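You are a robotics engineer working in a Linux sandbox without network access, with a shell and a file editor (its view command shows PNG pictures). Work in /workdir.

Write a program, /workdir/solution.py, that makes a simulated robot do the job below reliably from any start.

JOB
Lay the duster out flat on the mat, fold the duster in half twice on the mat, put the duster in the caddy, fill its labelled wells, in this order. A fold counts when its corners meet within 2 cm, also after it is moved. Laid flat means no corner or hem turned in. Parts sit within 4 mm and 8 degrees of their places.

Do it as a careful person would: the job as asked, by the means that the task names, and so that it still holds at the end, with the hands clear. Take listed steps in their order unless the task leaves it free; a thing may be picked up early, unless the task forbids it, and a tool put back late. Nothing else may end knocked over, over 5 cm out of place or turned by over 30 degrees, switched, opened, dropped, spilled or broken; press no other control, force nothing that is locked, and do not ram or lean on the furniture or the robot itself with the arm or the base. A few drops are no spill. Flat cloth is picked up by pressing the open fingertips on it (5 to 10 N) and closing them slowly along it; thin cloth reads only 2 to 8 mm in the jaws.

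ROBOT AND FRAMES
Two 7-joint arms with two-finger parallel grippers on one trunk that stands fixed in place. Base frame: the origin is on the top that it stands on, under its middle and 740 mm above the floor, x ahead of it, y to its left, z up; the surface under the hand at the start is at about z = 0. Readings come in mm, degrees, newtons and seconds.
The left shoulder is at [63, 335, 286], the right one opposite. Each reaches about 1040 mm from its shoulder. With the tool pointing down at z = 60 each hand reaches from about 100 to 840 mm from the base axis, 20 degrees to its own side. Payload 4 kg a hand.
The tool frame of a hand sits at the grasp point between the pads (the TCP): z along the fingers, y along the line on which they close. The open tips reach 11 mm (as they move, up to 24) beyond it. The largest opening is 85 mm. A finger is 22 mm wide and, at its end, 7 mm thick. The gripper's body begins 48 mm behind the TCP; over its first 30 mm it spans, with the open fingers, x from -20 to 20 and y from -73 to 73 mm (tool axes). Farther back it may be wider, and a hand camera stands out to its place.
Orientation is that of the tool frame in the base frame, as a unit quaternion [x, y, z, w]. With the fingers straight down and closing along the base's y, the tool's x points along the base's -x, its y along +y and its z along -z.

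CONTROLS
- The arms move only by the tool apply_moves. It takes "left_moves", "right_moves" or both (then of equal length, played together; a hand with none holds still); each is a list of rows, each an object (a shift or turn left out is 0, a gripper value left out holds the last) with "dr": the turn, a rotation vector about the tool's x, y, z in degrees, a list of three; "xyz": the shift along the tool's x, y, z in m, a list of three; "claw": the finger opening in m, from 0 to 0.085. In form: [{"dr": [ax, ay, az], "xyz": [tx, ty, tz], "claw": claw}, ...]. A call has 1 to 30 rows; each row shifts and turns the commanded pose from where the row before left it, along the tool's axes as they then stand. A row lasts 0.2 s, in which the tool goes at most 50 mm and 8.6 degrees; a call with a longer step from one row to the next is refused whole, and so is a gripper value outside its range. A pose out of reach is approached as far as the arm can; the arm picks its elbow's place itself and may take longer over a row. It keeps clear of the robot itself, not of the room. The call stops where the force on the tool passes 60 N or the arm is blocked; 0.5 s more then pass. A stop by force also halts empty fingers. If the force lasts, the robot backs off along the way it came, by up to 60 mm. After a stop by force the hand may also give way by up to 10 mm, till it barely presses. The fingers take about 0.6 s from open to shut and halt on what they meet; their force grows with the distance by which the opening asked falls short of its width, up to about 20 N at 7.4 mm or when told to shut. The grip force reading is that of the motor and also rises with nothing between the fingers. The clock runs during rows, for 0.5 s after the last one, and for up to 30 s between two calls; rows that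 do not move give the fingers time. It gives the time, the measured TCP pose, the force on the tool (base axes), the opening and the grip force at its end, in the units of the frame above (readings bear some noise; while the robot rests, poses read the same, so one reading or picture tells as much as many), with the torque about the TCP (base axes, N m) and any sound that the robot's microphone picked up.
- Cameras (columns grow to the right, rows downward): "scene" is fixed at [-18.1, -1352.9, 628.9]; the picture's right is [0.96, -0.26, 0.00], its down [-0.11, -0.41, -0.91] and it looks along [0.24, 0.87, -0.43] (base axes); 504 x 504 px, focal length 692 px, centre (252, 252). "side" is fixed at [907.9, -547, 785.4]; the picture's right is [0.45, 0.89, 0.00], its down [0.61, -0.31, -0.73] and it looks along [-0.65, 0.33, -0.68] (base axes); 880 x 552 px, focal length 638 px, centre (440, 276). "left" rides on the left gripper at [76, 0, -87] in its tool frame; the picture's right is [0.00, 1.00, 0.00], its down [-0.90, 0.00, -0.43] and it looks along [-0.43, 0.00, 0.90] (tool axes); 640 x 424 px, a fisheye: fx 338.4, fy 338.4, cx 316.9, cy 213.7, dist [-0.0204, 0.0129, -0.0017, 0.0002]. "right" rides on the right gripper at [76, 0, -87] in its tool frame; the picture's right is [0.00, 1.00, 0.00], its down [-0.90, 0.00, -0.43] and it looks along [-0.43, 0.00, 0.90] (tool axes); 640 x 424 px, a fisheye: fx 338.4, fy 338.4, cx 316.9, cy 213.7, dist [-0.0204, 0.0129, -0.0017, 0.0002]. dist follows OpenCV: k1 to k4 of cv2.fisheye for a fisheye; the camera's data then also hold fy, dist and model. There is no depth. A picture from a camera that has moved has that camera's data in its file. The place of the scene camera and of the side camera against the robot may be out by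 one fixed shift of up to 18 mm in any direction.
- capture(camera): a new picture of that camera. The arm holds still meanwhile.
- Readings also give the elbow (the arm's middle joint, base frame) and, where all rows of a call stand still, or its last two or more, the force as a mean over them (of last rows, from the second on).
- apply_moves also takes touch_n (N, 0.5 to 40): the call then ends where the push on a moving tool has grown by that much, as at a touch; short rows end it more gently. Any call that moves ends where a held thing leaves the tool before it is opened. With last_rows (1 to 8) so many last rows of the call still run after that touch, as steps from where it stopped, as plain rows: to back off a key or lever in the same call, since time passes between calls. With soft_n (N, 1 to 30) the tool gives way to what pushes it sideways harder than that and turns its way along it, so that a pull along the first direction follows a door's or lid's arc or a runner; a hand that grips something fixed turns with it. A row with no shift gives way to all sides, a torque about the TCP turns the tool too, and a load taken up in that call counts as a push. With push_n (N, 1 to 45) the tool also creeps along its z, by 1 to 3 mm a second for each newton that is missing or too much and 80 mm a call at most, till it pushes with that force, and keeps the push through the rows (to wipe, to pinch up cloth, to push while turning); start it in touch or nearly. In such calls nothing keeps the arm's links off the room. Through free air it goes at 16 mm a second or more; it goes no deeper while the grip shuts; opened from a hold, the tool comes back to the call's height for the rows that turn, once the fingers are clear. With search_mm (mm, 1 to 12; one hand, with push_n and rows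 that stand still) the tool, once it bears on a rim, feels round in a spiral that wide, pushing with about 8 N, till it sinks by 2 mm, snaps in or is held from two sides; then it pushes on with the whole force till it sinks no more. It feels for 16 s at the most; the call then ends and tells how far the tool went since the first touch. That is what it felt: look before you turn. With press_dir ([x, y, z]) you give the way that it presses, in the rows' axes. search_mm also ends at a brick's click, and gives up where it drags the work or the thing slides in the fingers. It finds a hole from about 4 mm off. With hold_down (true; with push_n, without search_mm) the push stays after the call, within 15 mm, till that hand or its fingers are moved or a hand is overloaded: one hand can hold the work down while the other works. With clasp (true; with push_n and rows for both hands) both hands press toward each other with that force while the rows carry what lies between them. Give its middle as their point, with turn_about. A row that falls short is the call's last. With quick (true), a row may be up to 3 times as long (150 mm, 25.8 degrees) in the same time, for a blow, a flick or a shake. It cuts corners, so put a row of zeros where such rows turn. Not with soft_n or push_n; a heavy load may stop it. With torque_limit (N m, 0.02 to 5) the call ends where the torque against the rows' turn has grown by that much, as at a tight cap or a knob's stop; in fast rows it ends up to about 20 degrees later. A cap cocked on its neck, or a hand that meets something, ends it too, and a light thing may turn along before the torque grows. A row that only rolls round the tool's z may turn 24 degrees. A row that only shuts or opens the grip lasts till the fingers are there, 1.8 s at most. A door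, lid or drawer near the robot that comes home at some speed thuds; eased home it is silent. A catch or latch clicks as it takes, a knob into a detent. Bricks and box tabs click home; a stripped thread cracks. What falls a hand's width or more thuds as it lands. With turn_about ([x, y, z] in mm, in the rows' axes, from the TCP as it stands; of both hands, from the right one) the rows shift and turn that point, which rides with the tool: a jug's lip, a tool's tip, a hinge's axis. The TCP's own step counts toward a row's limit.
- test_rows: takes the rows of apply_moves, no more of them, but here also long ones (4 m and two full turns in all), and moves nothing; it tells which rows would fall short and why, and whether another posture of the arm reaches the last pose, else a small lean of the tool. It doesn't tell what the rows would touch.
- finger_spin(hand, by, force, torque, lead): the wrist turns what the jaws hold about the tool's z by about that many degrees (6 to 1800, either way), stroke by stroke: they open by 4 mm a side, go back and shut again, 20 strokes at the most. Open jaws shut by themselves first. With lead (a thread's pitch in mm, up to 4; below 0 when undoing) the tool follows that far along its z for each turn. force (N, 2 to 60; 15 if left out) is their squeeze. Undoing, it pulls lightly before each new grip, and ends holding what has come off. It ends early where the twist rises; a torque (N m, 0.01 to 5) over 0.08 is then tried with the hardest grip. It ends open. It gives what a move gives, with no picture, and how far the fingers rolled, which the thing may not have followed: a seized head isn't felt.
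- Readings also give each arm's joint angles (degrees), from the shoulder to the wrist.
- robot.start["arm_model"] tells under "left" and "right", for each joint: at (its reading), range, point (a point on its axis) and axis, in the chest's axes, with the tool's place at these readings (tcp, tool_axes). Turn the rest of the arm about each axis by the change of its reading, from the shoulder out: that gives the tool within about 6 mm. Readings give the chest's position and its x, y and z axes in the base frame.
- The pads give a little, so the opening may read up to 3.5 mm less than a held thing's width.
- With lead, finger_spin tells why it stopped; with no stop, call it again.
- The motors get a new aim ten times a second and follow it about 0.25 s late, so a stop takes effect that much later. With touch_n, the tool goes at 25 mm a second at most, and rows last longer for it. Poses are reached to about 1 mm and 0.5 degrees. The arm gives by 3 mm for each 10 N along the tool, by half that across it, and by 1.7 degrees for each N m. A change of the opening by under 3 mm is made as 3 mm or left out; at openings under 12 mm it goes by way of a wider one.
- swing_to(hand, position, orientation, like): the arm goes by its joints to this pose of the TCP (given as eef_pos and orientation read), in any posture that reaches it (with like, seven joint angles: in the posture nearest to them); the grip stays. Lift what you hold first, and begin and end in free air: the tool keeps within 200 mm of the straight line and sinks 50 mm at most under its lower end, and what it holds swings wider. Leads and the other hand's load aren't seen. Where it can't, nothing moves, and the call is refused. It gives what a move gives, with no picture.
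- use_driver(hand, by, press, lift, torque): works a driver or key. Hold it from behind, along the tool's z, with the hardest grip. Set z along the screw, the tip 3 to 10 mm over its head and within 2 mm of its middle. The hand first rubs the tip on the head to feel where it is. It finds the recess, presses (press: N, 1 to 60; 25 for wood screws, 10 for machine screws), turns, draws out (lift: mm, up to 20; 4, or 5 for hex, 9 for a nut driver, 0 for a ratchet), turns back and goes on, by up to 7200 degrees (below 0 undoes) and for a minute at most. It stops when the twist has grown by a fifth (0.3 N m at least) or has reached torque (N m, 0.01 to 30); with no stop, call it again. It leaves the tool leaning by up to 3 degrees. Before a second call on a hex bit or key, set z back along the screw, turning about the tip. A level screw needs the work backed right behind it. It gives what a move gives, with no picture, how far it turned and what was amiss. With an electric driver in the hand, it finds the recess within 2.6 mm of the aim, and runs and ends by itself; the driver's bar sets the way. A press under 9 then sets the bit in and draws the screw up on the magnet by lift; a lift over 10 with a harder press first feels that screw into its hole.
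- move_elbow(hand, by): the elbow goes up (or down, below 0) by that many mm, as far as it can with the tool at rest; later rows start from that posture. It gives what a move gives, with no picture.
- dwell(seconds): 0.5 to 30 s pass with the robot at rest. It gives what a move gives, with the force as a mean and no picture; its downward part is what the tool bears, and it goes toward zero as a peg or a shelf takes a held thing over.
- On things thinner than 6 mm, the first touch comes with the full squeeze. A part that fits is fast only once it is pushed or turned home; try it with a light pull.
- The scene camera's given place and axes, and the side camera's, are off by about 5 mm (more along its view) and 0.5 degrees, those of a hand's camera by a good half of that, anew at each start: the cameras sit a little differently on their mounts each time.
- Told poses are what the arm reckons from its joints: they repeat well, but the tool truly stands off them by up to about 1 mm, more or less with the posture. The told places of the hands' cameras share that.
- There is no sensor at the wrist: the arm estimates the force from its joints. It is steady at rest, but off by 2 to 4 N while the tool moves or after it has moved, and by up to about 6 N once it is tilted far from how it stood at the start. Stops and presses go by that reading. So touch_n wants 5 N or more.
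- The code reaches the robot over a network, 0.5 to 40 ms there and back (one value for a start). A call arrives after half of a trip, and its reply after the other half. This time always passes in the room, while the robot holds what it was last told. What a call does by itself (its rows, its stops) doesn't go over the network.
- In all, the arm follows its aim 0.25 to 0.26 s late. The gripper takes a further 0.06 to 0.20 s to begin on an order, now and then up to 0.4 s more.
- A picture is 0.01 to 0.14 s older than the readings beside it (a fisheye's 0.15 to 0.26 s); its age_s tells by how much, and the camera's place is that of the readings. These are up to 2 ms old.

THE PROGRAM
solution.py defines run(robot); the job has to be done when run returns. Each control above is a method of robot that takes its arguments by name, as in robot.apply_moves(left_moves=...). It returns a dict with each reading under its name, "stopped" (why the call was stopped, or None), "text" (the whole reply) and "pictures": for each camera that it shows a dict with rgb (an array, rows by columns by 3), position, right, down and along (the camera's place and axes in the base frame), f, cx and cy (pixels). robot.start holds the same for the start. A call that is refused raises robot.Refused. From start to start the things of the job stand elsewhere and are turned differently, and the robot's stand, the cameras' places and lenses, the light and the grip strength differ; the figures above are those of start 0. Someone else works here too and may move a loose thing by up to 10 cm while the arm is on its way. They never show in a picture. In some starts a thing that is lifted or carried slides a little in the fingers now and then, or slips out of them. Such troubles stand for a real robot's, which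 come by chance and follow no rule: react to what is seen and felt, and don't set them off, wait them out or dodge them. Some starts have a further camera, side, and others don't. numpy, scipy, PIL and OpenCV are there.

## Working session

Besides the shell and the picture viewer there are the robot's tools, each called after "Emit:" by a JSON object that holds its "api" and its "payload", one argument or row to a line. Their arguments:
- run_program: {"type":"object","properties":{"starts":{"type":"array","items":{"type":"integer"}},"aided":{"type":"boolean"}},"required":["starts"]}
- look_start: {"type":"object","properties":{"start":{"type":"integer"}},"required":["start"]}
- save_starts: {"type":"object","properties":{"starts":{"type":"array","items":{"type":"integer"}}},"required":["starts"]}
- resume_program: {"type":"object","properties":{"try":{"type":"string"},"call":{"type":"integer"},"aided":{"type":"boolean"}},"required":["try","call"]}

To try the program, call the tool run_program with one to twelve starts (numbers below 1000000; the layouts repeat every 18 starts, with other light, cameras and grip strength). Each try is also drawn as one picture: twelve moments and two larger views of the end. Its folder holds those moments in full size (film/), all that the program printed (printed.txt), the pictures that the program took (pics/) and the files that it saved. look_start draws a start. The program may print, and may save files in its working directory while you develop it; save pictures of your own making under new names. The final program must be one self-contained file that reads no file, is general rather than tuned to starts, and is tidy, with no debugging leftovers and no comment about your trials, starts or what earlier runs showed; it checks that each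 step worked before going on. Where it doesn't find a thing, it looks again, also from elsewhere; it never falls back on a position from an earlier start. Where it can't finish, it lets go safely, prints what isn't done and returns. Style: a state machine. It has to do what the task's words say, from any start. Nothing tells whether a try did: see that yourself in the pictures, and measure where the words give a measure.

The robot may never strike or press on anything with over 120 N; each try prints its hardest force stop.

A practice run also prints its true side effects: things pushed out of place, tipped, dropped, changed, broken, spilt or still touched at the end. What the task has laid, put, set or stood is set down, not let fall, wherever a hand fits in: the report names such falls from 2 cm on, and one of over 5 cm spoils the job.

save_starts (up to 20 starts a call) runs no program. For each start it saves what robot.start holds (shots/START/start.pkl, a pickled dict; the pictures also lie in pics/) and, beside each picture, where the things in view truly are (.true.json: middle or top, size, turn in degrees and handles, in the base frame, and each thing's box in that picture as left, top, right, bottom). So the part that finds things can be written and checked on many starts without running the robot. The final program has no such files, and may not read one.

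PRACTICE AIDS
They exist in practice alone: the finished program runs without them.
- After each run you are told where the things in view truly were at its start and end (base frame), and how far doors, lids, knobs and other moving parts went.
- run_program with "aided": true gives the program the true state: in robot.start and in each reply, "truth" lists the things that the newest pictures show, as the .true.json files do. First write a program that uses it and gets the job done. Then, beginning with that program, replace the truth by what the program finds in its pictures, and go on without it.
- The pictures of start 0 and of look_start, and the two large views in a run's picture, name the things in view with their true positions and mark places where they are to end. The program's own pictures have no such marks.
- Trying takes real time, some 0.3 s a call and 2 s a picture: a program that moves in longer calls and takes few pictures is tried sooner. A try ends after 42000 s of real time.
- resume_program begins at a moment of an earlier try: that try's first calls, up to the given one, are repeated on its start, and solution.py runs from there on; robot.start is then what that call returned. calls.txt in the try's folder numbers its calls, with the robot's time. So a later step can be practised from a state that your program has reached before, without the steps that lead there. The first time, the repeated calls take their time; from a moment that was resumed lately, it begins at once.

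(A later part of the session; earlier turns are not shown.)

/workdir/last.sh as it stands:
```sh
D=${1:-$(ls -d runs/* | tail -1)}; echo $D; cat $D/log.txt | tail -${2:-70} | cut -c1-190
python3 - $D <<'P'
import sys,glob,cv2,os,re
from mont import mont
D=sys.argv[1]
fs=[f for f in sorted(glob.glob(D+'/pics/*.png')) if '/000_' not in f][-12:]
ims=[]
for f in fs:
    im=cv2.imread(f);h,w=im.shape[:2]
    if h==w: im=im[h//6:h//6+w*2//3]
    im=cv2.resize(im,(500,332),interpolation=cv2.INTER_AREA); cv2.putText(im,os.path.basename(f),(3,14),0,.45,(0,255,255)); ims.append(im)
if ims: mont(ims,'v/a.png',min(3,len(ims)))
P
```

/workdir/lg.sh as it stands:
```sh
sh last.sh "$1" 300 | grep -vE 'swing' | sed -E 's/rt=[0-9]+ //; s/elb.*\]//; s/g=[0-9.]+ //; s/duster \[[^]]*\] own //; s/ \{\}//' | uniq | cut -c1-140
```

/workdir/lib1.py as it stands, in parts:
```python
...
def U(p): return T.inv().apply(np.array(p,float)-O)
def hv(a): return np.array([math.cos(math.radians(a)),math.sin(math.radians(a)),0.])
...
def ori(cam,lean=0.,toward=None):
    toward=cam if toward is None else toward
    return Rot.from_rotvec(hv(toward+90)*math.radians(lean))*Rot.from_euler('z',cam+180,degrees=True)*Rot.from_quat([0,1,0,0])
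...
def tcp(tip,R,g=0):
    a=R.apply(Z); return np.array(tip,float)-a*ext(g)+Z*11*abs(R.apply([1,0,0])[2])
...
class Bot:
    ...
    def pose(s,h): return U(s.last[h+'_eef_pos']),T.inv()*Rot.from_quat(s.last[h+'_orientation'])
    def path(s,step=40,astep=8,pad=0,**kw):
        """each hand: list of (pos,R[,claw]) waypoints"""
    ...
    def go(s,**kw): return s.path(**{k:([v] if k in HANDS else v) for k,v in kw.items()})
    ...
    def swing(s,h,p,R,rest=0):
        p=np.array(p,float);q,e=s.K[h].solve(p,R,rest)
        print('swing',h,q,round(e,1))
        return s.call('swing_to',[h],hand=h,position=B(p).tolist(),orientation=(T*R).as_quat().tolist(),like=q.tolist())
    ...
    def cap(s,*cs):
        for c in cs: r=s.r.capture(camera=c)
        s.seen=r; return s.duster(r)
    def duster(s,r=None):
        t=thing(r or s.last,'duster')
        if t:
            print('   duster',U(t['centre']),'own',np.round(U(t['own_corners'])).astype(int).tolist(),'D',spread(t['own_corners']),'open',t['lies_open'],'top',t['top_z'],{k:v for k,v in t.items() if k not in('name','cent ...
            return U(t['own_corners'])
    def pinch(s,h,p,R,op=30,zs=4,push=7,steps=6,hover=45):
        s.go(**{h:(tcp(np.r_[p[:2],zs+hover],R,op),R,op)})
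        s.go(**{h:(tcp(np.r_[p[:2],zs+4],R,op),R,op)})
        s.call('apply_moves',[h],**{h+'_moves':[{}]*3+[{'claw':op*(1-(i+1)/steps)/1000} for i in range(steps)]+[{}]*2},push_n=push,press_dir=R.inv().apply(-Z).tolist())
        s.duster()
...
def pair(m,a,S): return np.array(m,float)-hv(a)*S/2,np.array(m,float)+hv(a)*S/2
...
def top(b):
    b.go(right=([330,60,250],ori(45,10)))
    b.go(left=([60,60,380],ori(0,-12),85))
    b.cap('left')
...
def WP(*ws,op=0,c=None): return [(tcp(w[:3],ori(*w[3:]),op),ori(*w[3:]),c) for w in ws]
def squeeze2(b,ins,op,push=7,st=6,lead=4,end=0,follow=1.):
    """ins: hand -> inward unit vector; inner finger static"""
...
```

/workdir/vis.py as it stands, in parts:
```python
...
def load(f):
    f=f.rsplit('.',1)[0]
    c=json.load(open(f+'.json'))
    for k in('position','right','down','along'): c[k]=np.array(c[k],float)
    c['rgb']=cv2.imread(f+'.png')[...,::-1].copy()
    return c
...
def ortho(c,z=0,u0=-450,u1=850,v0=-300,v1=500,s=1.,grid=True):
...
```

```bash
cd /workdir; cat >> lib1.py <<'E'
def nosegrip(b,p,a,op=48,inset=32,lean=12,push=6):
    n=hv(a);R=ori(a+90,lean,a)
    q=np.r_[p[:2],0]-n*(inset-op/2)
    b.path(right=[(tcp(q+Z*70,R,op),R,op),(tcp(q+Z*14,R,op),R)])
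    b.cap('right')
    squeeze2(b,{'right':-n},op,push=push,lead=0)
    b.cap('right')
def lowcarry(b,m,a,z=70):
    n=hv(a);e=hv(a+90);p=b.pose('right')[0]*[1,1,0]
    def at(s,z,l=0,t=0): q=m+n*s+e*t; return (q[0],q[1],z,a+90,l,a)
    q=p+[45,-30,0]
    b.path(right=WP((q[0],q[1],50,75,15,-15),at(-190,z,20,60),at(-130,z+10,25,5)),step=20);b.duster()
    b.cap('right','side')
    b.path(right=WP(at(-40,z+5,25),at(30,55,25),at(72,22,25)),step=20);b.duster()
    b.cap('right','side')
    b.go(right=(None,None,25),pad=1);b.duster()
    b.go(right=(b.pose('right')[0]+n*15+Z*80,None,40))
    b.go(right=(m+Z*230-e*40,ori(a+90,10,a-90)))
    b.cap('right','side')
E
cat > e48.py <<'E'
def run(robot):
    b=Bot(robot)
    b.duster(robot.start)
    nosegrip(b,[198,140],-4)
    lowcarry(b,np.array([497,-100,0]),-11)
E
cat lib1.py e48.py > solution.py; python3 - <<'E'
from vis import *
c=load('runs/057_start4/pics/135_right.png')
cv2.imwrite('v/b.png',ortho(c,8,-50,300,0,300,2.))
E
```

```text
(no output)
```

View /workdir/v/b.png

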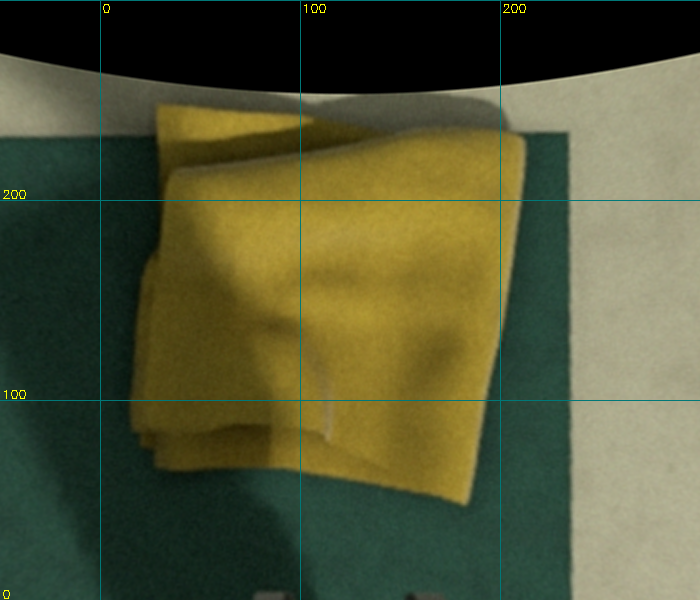

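Emit:
{"api": "resume_program", "payload": {
  "try": "057_start4",
  "call": 103,
  "aided": true
}}

```text
start 4: the program ran to its end; ended at 219 s after 15 calls; force stops 0; side effects: none; picture: runs/058_start4/film.png
truly, at the start (base frame, mm): duster middle [393.0, -526.0, 17.0], its own corners [[247.0, -512.0, 12.0], [364.0, -676.0, 5.0], [498.0, -587.0, 5.0], [402.0, -381.0, 5.0]], 34% lying open; mat top [110.0, -103.0, 2.0], turned 45.0 degrees; caddy top [391.0, -525.0, 4.0], turned 34.0 degrees; caddy middle [423.0, -503.0, 13.0], turned -56.0 degrees; tool oil dropper middle [174.0, -436.0, 54.0], turned -32.0 degrees; polish tin middle [396.0, -254.0, 23.0], turned 71.0 degrees; grease stick middle [266.0, -404.0, 40.0], turned 110.0 degrees; round brush middle [287.0, -322.0, 53.0], turned -50.0 degrees; deep twenty-four socket middle [585.0, -682.0, 33.0], turned -57.0 degrees; spark plug socket middle [641.0, -623.0, 32.0], turned -66.0 degrees; short thirty-two socket middle [524.0, -744.0, 19.0], turned 151.0 degrees; tall socket extension middle [639.0, -740.0, 63.0], turned -75.0 degrees; deep eighteen socket middle [576.0, -797.0, 33.0], turned 165.0 degrees; drive adaptor middle [705.0, -565.0, 20.0], turned -58.0 degrees; deep twenty-seven socket middle [699.0, -679.0, 33.0], turned -60.0 degrees; short twenty-four socket middle [756.0, -619.0, 19.0], turned 175.0 degrees
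truly, at the end (base frame, mm): duster middle [399.0, -524.0, 10.0], its own corners [[288.0, -468.0, 5.0], [296.0, -495.0, 14.0], [282.0, -485.0, 5.0], [280.0, -499.0, 6.0]], 27% lying open; mat top [110.0, -103.0, 2.0], turned 45.0 degrees; caddy top [391.0, -525.0, 4.0], turned 34.0 degrees; caddy middle [423.0, -503.0, 13.0], turned -56.0 degrees; tool oil dropper middle [601.0, -171.0, 54.0], turned 146.0 degrees; polish tin middle [616.0, -317.0, 23.0], turned 65.0 degrees; grease stick middle [652.0, -227.0, 40.0], turned -96.0 degrees; round brush middle [767.0, -304.0, 14.0], turned 64.0 degrees; deep twenty-four socket middle [585.0, -682.0, 33.0], turned -57.0 degrees; short thirty-two socket middle [524.0, -744.0, 19.0], turned 151.0 degrees; spark plug socket middle [641.0, -623.0, 32.0], turned -66.0 degrees; tall socket extension middle [639.0, -740.0, 63.0], turned -75.0 degrees; deep eighteen socket middle [576.0, -797.0, 33.0], turned 165.0 degrees; drive adaptor middle [705.0, -565.0, 20.0], turned -58.0 degrees; deep twenty-seven socket middle [699.0, -679.0, 33.0], turned -60.0 degrees
```

```bash
cd /workdir; sh lg.sh
```

```text
runs/058_start4
   [[13, 85, 3], [24, 89, 12], [16, 77, 3], [25, 67, 5]] D (22, 23) open 0.26 top 34.0
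t=204.7 r [193.8 139.8  33.9] F=[0.0, -1.1, 1.7] gap=48.4 J=[ 31  35  12 124 -37  31  53]  
   [[13, 85, 3], [24, 89, 12], [16, 77, 3], [25, 67, 5]] D (22, 23) open 0.26 top 34.0
t=207.8 r [171.1 142.   29. ] F=[-0.3, -1.4, 5.2] gap=5.3 J=[ 34  36  10 125 -39  28  51]  
   [[8, 83, 3], [18, 88, 13], [12, 74, 3], [21, 64, 6]] D (23, 24) open 0.25 top 42.0
t=211.9 r [379.7 -72.5 100.9] F=[-0.7, -0.2, 0.6] gap=4.5 J=[-14  33  23 115 -24  61  87]  
   [[219, -85, 3], [234, -88, 12], [228, -98, 4], [233, -110, 5]] D (29, 29) open 0.21 top 95.0
   [[219, -85, 3], [234, -88, 11], [228, -98, 4], [233, -110, 5]] D (29, 29) open 0.21 top 95.0
t=214.9 r [ 577.6 -115.3   43.1] F=[-0.5, -0.5, 0.0] gap=4.5 J=[-28  56  22  76 -23  78  90]  
   [[384, -132, 5], [409, -146, 14], [392, -148, 5], [400, -160, 6]] D (32, 32) open 0.26 top 38.0
t=216.2 r [ 577.3 -115.1   43.7] F=[-0.4, -0.6, 0.2] gap=25.5 J=[-28  56  22  76 -23  77  90]  
   [[384, -132, 5], [409, -146, 14], [392, -148, 5], [400, -160, 6]] D (32, 32) open 0.26 top 38.0
t=217.3 r [ 592.  -118.4  123.9] F=[-0.7, -1.7, -0.3] gap=40.3 J=[-28  51  24  70 -22  88  88]  
t=218.8 r [ 490.  -140.4  229.9] F=[1.3, -0.4, 0.6] gap=40.3 J=[-23  12  26 110 -18  59  93]  
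   [[384, -132, 5], [409, -146, 14], [392, -148, 5], [400, -160, 6]] D (32, 32) open 0.27 top 38.0
```

View /workdir/v/a.png

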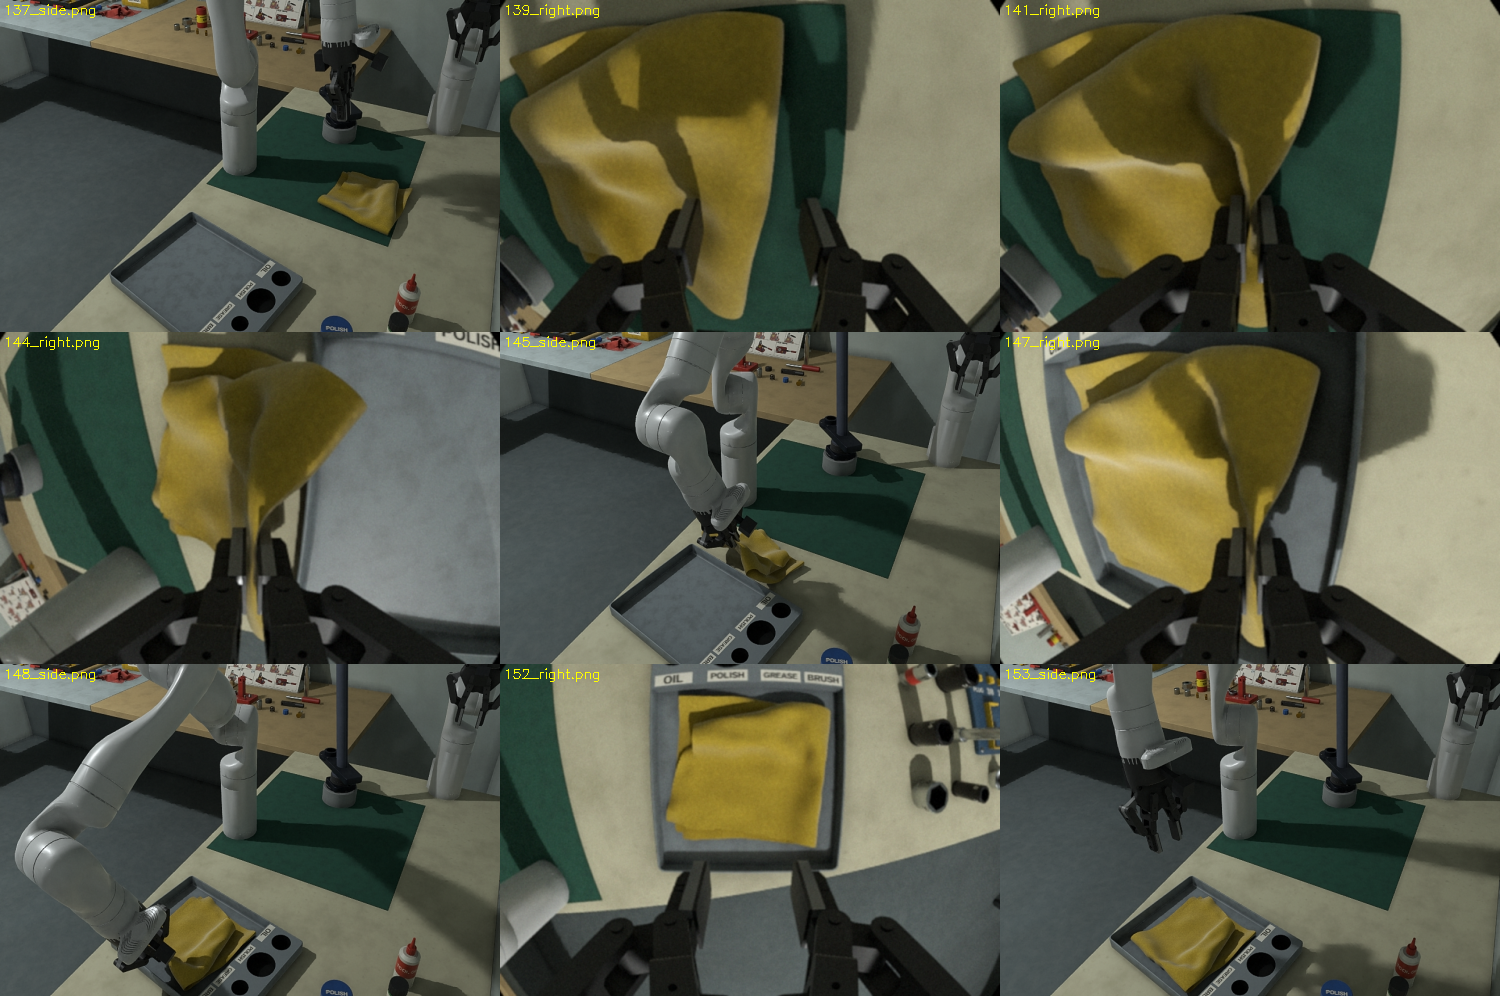

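```bash
cd /workdir; cat > e49.py <<'E'
def run(robot):
    b=Bot(robot)
    c=b.duster(robot.start)
    t=[t for t in robot.start['truth'] if t['name']=='caddy' and 'top' in t][0]
    m=U(t['top']);a=(t['yaw']+45+45)%90-45
    n=hv(a);e=hv(a+90)
    def tr(p): return np.array([(p-m)@n,(p-m)@e])
    p=np.array([360,175,32.]);R=ori(58,35)
    b.swing('right',p+Z*130,R);b.go(right=(None,None,78))
    b.go(right=(p,R));b.go(right=(None,None,0),pad=3)
    q=np.array([320,340,32.]);R2=ori(70,35)
    b.path(right=[(p+Z*60,R),(q+Z*60,R2),(q,R2)][:1]);R2=ori(-20,35)
    b.path(right=[(p+Z*60+[-80,0,0],R2),([250,340,92],R2),([250,340,32],R2)]);b.go(right=(None,None,78),pad=2)
    b.path(right=[([250,300,200],R2)])
    pl=m+n*(-112+17)+e*(tr(c[3])[1]-15); pr=m+n*(tr(c[0])[0]+18)+e*(-112+27)
    RL=ori(a,-22); RR=ori(a-30,10,a)
    b.swing('right',pr+Z*200,RR)
    b.pinch('right',pr,RR,op=24,hover=60)
    b.swing('left',pl+[-80,30,200],RL)
    b.pinch('left',pl,RL,op=26,hover=60)
    assert b.last['right_finger_gap']>.8
    b.go(left=(pl+Z*100,None),right=(pr+Z*100,None),step=25)
    def W(*ws):
        o={'left':[],'right':[]}
        for m,S,RL,RR in ws:
            l,r=pair(m,-90,S);o['left'].append((l,RL));o['right'].append((r,RR))
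        return o
    b.path(**W(([370,-60,230],220,ori(0,-22),ori(-30,10,0)),([345,20,360],270,ori(0,-26),ori(-10,0)),([325,75,420],295,ori(-10,28,175),ori(10,5,90))),step=30,pad=5);b.duster()
    b.cap('scene','side')
    b.path(**W(([325,75,365],295,ori(-10,26,175),ori(10,5,90)),([270,75,320],295,ori(-10,22,175),ori(15,12,100)),([90,70,170],295,ori(-15,10,180),ori(25,25,100))),step=25);b.duster()
    b.cap('side')
    RL=ori(-20,5,90);RR=ori(20,20,150)
    b.go(left=(tcp([-62,197,12],RL),RL),right=(tcp([-62,-98,12],RR),RR),step=20);b.duster()
    b.go(left=(None,None,35),right=(None,None,35),pad=1)
    b.go(left=(b.pose('left')[0]+[10,10,120],None,60),right=(b.pose('right')[0]+[10,-5,120],None,60))
    b.go(right=([100,0,300],ori(45,10)))
    top(b)
E
cat lib1.py e49.py > solution.py
```

```text
(no output)
```

Emit:
{"api": "resume_program", "payload": {
  "try": "005_start4",
  "call": 39,
  "aided": true
}}

```text
start 4: the program ran to its end; ended at 148 s after 29 calls; force stops 0; side effects: none; picture: runs/059_start4/film.png
truly, at the start (base frame, mm): duster middle [393.0, -526.0, 17.0], its own corners [[247.0, -512.0, 12.0], [364.0, -676.0, 5.0], [498.0, -587.0, 5.0], [402.0, -381.0, 5.0]], 34% lying open; mat top [110.0, -103.0, 2.0], turned 45.0 degrees; caddy top [391.0, -525.0, 4.0], turned 34.0 degrees; caddy middle [423.0, -503.0, 13.0], turned -56.0 degrees; tool oil dropper middle [174.0, -436.0, 54.0], turned -32.0 degrees; polish tin middle [396.0, -254.0, 23.0], turned 71.0 degrees; grease stick middle [266.0, -404.0, 40.0], turned 110.0 degrees; round brush middle [287.0, -322.0, 53.0], turned -50.0 degrees; deep twenty-four socket middle [585.0, -682.0, 33.0], turned -57.0 degrees; spark plug socket middle [641.0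, -623.0, 32.0], turned -66.0 degrees; short thirty-two socket middle [524.0, -744.0, 19.0], turned 151.0 degrees; tall socket extension middle [639.0, -740.0, 63.0], turned -75.0 degrees; deep eighteen socket middle [576.0, -797.0, 33.0], turned 165.0 degrees; drive adaptor middle [705.0, -565.0, 20.0], turned -58.0 degrees; deep twenty-seven socket middle [699.0, -679.0, 33.0], turned -60.0 degrees; short twenty-four socket middle [756.0, -619.0, 19.0], turned 175.0 degrees
truly, at the end (base frame, mm): duster middle [217.0, -129.0, 4.0], its own corners [[-31.0, -122.0, 18.0], [201.0, -378.0, 1.0], [464.0, -135.0, 1.0], [209.0, 106.0, 9.0]], 98% lying open; mat top [110.0, -103.0, 2.0], turned 45.0 degrees; caddy top [391.0, -525.0, 4.0], turned 34.0 degrees; caddy middle [423.0, -503.0, 13.0], turned -56.0 degrees; tool oil dropper middle [606.0, -178.0, 54.0], turned 145.0 degrees; polish tin middle [528.0, -39.0, 23.0], turned -12.0 degrees; grease stick middle [652.0, -227.0, 40.0], turned -96.0 degrees; round brush middle [708.0, -276.0, 53.0], turned 85.0 degrees
```

```bash
cd /workdir; sh lg.sh | tail -36
```

```text
t=89.7 r [360.8 174.9  32.3] F=[-1.0, 0.1, 0.7] gap=78.4 J=[13 62  0 67  0 86  0]  
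t=91.4 r [360.6 174.9  32.1] F=[-1.2, -0.2, 0.7] gap=52.9 J=[13 62  0 67  0 86  0]  
t=93.1 r [359.8 174.8  91.8] F=[-0.5, -0.1, -0.5] gap=52.9 J=[13 57  0 66  0 92  0]  
t=97.0 r [249.  340.5  32.1] F=[-0.8, 0.8, 2.7] gap=52.4 J=[ 15  56   2  83 -44  58 -49]  
t=99.2 r [249.5 340.3  31.8] F=[0.1, -0.3, 1.0] gap=78.7 J=[ 15  56   2  83 -44  58 -49]  
t=100.9 r [250.7 300.4 199.9] F=[0.3, 0.0, 0.8] gap=78.7 J=[ 14  38   5  84 -38  73 -58]  
t=104.0 r [ 409.3 -169.3  204.6] F=[0.6, -1.3, -0.3] gap=78.7 J=[-40  12   4 115  -3  63 -41]  
t=105.7 r [ 412.  -169.6   89. ] F=[-0.1, 0.5, 0.7] gap=24.1 J=[-42  26   1 124  -4  40 -40]  
t=106.6 r [ 412.9 -169.5   32.8] F=[0.7, 0.7, 0.0] gap=24.1 J=[-42  34   1 126  -6  30 -38]  
t=110.1 r [ 413.7 -169.7   31.3] F=[2.2, 0.6, 7.0] gap=2.0 J=[-42  34   1 126  -6  29 -38]  
   [[391, -179, 17], [585, -226, 5], [617, -68, 5], [403, 10, 5]] D (297, 297) open 0.34 top 53.0
t=113.1 l [337.8  21.7 203.9] F=[1.1, 0.4, 2.6] gap=85.1 J=[ 67  47   0  58   5  54 -13]  
t=115.3 l [410.2  -6.3  91.6] F=[1.3, 0.0, 0.9] gap=25.5 J=[ 67  66   0  40   5  53 -13]  
t=116.2 l [408.8  -6.6  33.8] F=[1.6, 1.3, 3.2] gap=25.5 J=[ 67  69   0  43   5  47 -14]  
t=125.1 l [410.7  -7.4  30.6] F=[-1.1, 1.0, 7.2] gap=2.5 J=[ 67  70   0  42   5  47 -13]  
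   [[391, -179, 17], [585, -227, 5], [617, -68, 5], [404, -6, 5]] D (285, 285) open 0.34 top 53.0
t=127.0 l [417.   -8.   97.7] F=[0.0, -0.3, 2.7] gap=2.5 J=[ 66  67   0  35   5  56 -12]  
t=127.0 r [ 407.8 -169.1  100.6] F=[0.2, -0.3, 0.3] gap=2.0 J=[-41  24   2 124  -5  42 -39]  
t=131.7 l [324.7 222.7 419. ] F=[1.1, 0.1, 2.5] gap=2.5 J=[47 30 -3 52  1 70  5]  
t=131.7 r [325.2 -73.2 419.9] F=[-0.9, -2.0, 0.5] gap=1.7 J=[-24  -9 -12  94   2  98 -23]  
   [[302, -77, 403], [344, -112, 107], [359, 240, 87], [321, 225, 393]] D (352, 452) open 0.2 top 409.0
   [[302, -77, 403], [344, -111, 107], [359, 240, 87], [321, 225, 393]] D (352, 452) open 0.2 top 409.0
t=135.4 l [ 89.9 217.6 170.4] F=[1.5, -0.6, 1.7] gap=2.5 J=[ 49  20  -5 111   5  39   3]  
t=135.4 r [ 89.7 -78.7 171. ] F=[-0.9, -1.4, 0.3] gap=1.7 J=[ 10  16 -57 133   9  63 -94]  
   [[71, -93, 162], [301, -117, 1], [325, 238, 1], [78, 221, 147]] D (417, 447) open 0.71 top 162.0
t=138.2 l [-61.8 198.8  35.7] F=[0.0, 1.2, 0.8] gap=2.5 J=[ 45  31 -11 136   2  13   8]  
t=138.2 r [-53.  -92.1  50.7] F=[-0.4, -1.2, 0.1] gap=1.7 J=[  77   38  -35  131   27   41 -158]  
   [[-73, -95, 31], [259, -130, 1], [273, 228, 1], [-77, 203, 14]] D (473, 474) open 0.94 top 42.0
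t=139.4 l [-61.8 198.8  35.7] F=[0.0, 1.3, 0.5] gap=35.3 J=[ 45  31 -11 136   2  13   8]  
t=139.4 r [-53.  -92.1  50.7] F=[-0.4, -1.2, 0.1] gap=34.7 J=[  77   38  -35  131   27   41 -158]  
t=140.9 l [-51.5 209.4 156.1] F=[0.5, 0.2, 0.0] gap=60.5 J=[ 39  12 -14 126  -3  41  14]  
t=140.9 r [-42.5 -97.4 170.9] F=[-0.1, -0.1, 0.8] gap=59.6 J=[  65   18  -47  125   10   62 -143]  
t=143.5 r [101.1  -0.4 299.5] F=[-0.7, 0.1, 0.3] gap=59.6 J=[ 48  -9   6 117  -6  80 -41]  
t=146.2 r [328.9  59.6 251.9] F=[1.0, -1.0, 1.1] gap=59.6 J=[ 26  14  25 104  -6  74   2]  
t=148.3 l [ 58.8  59.  380.1] F=[0.3, 0.3, 1.5] gap=85.1 J=[ 62  12 -19  81  11  78 -37]  
   [[-86, -113, 18], [259, -130, 1], [273, 228, 1], [-78, 218, 9]] D (495, 495) open 0.98 top 22.0
```

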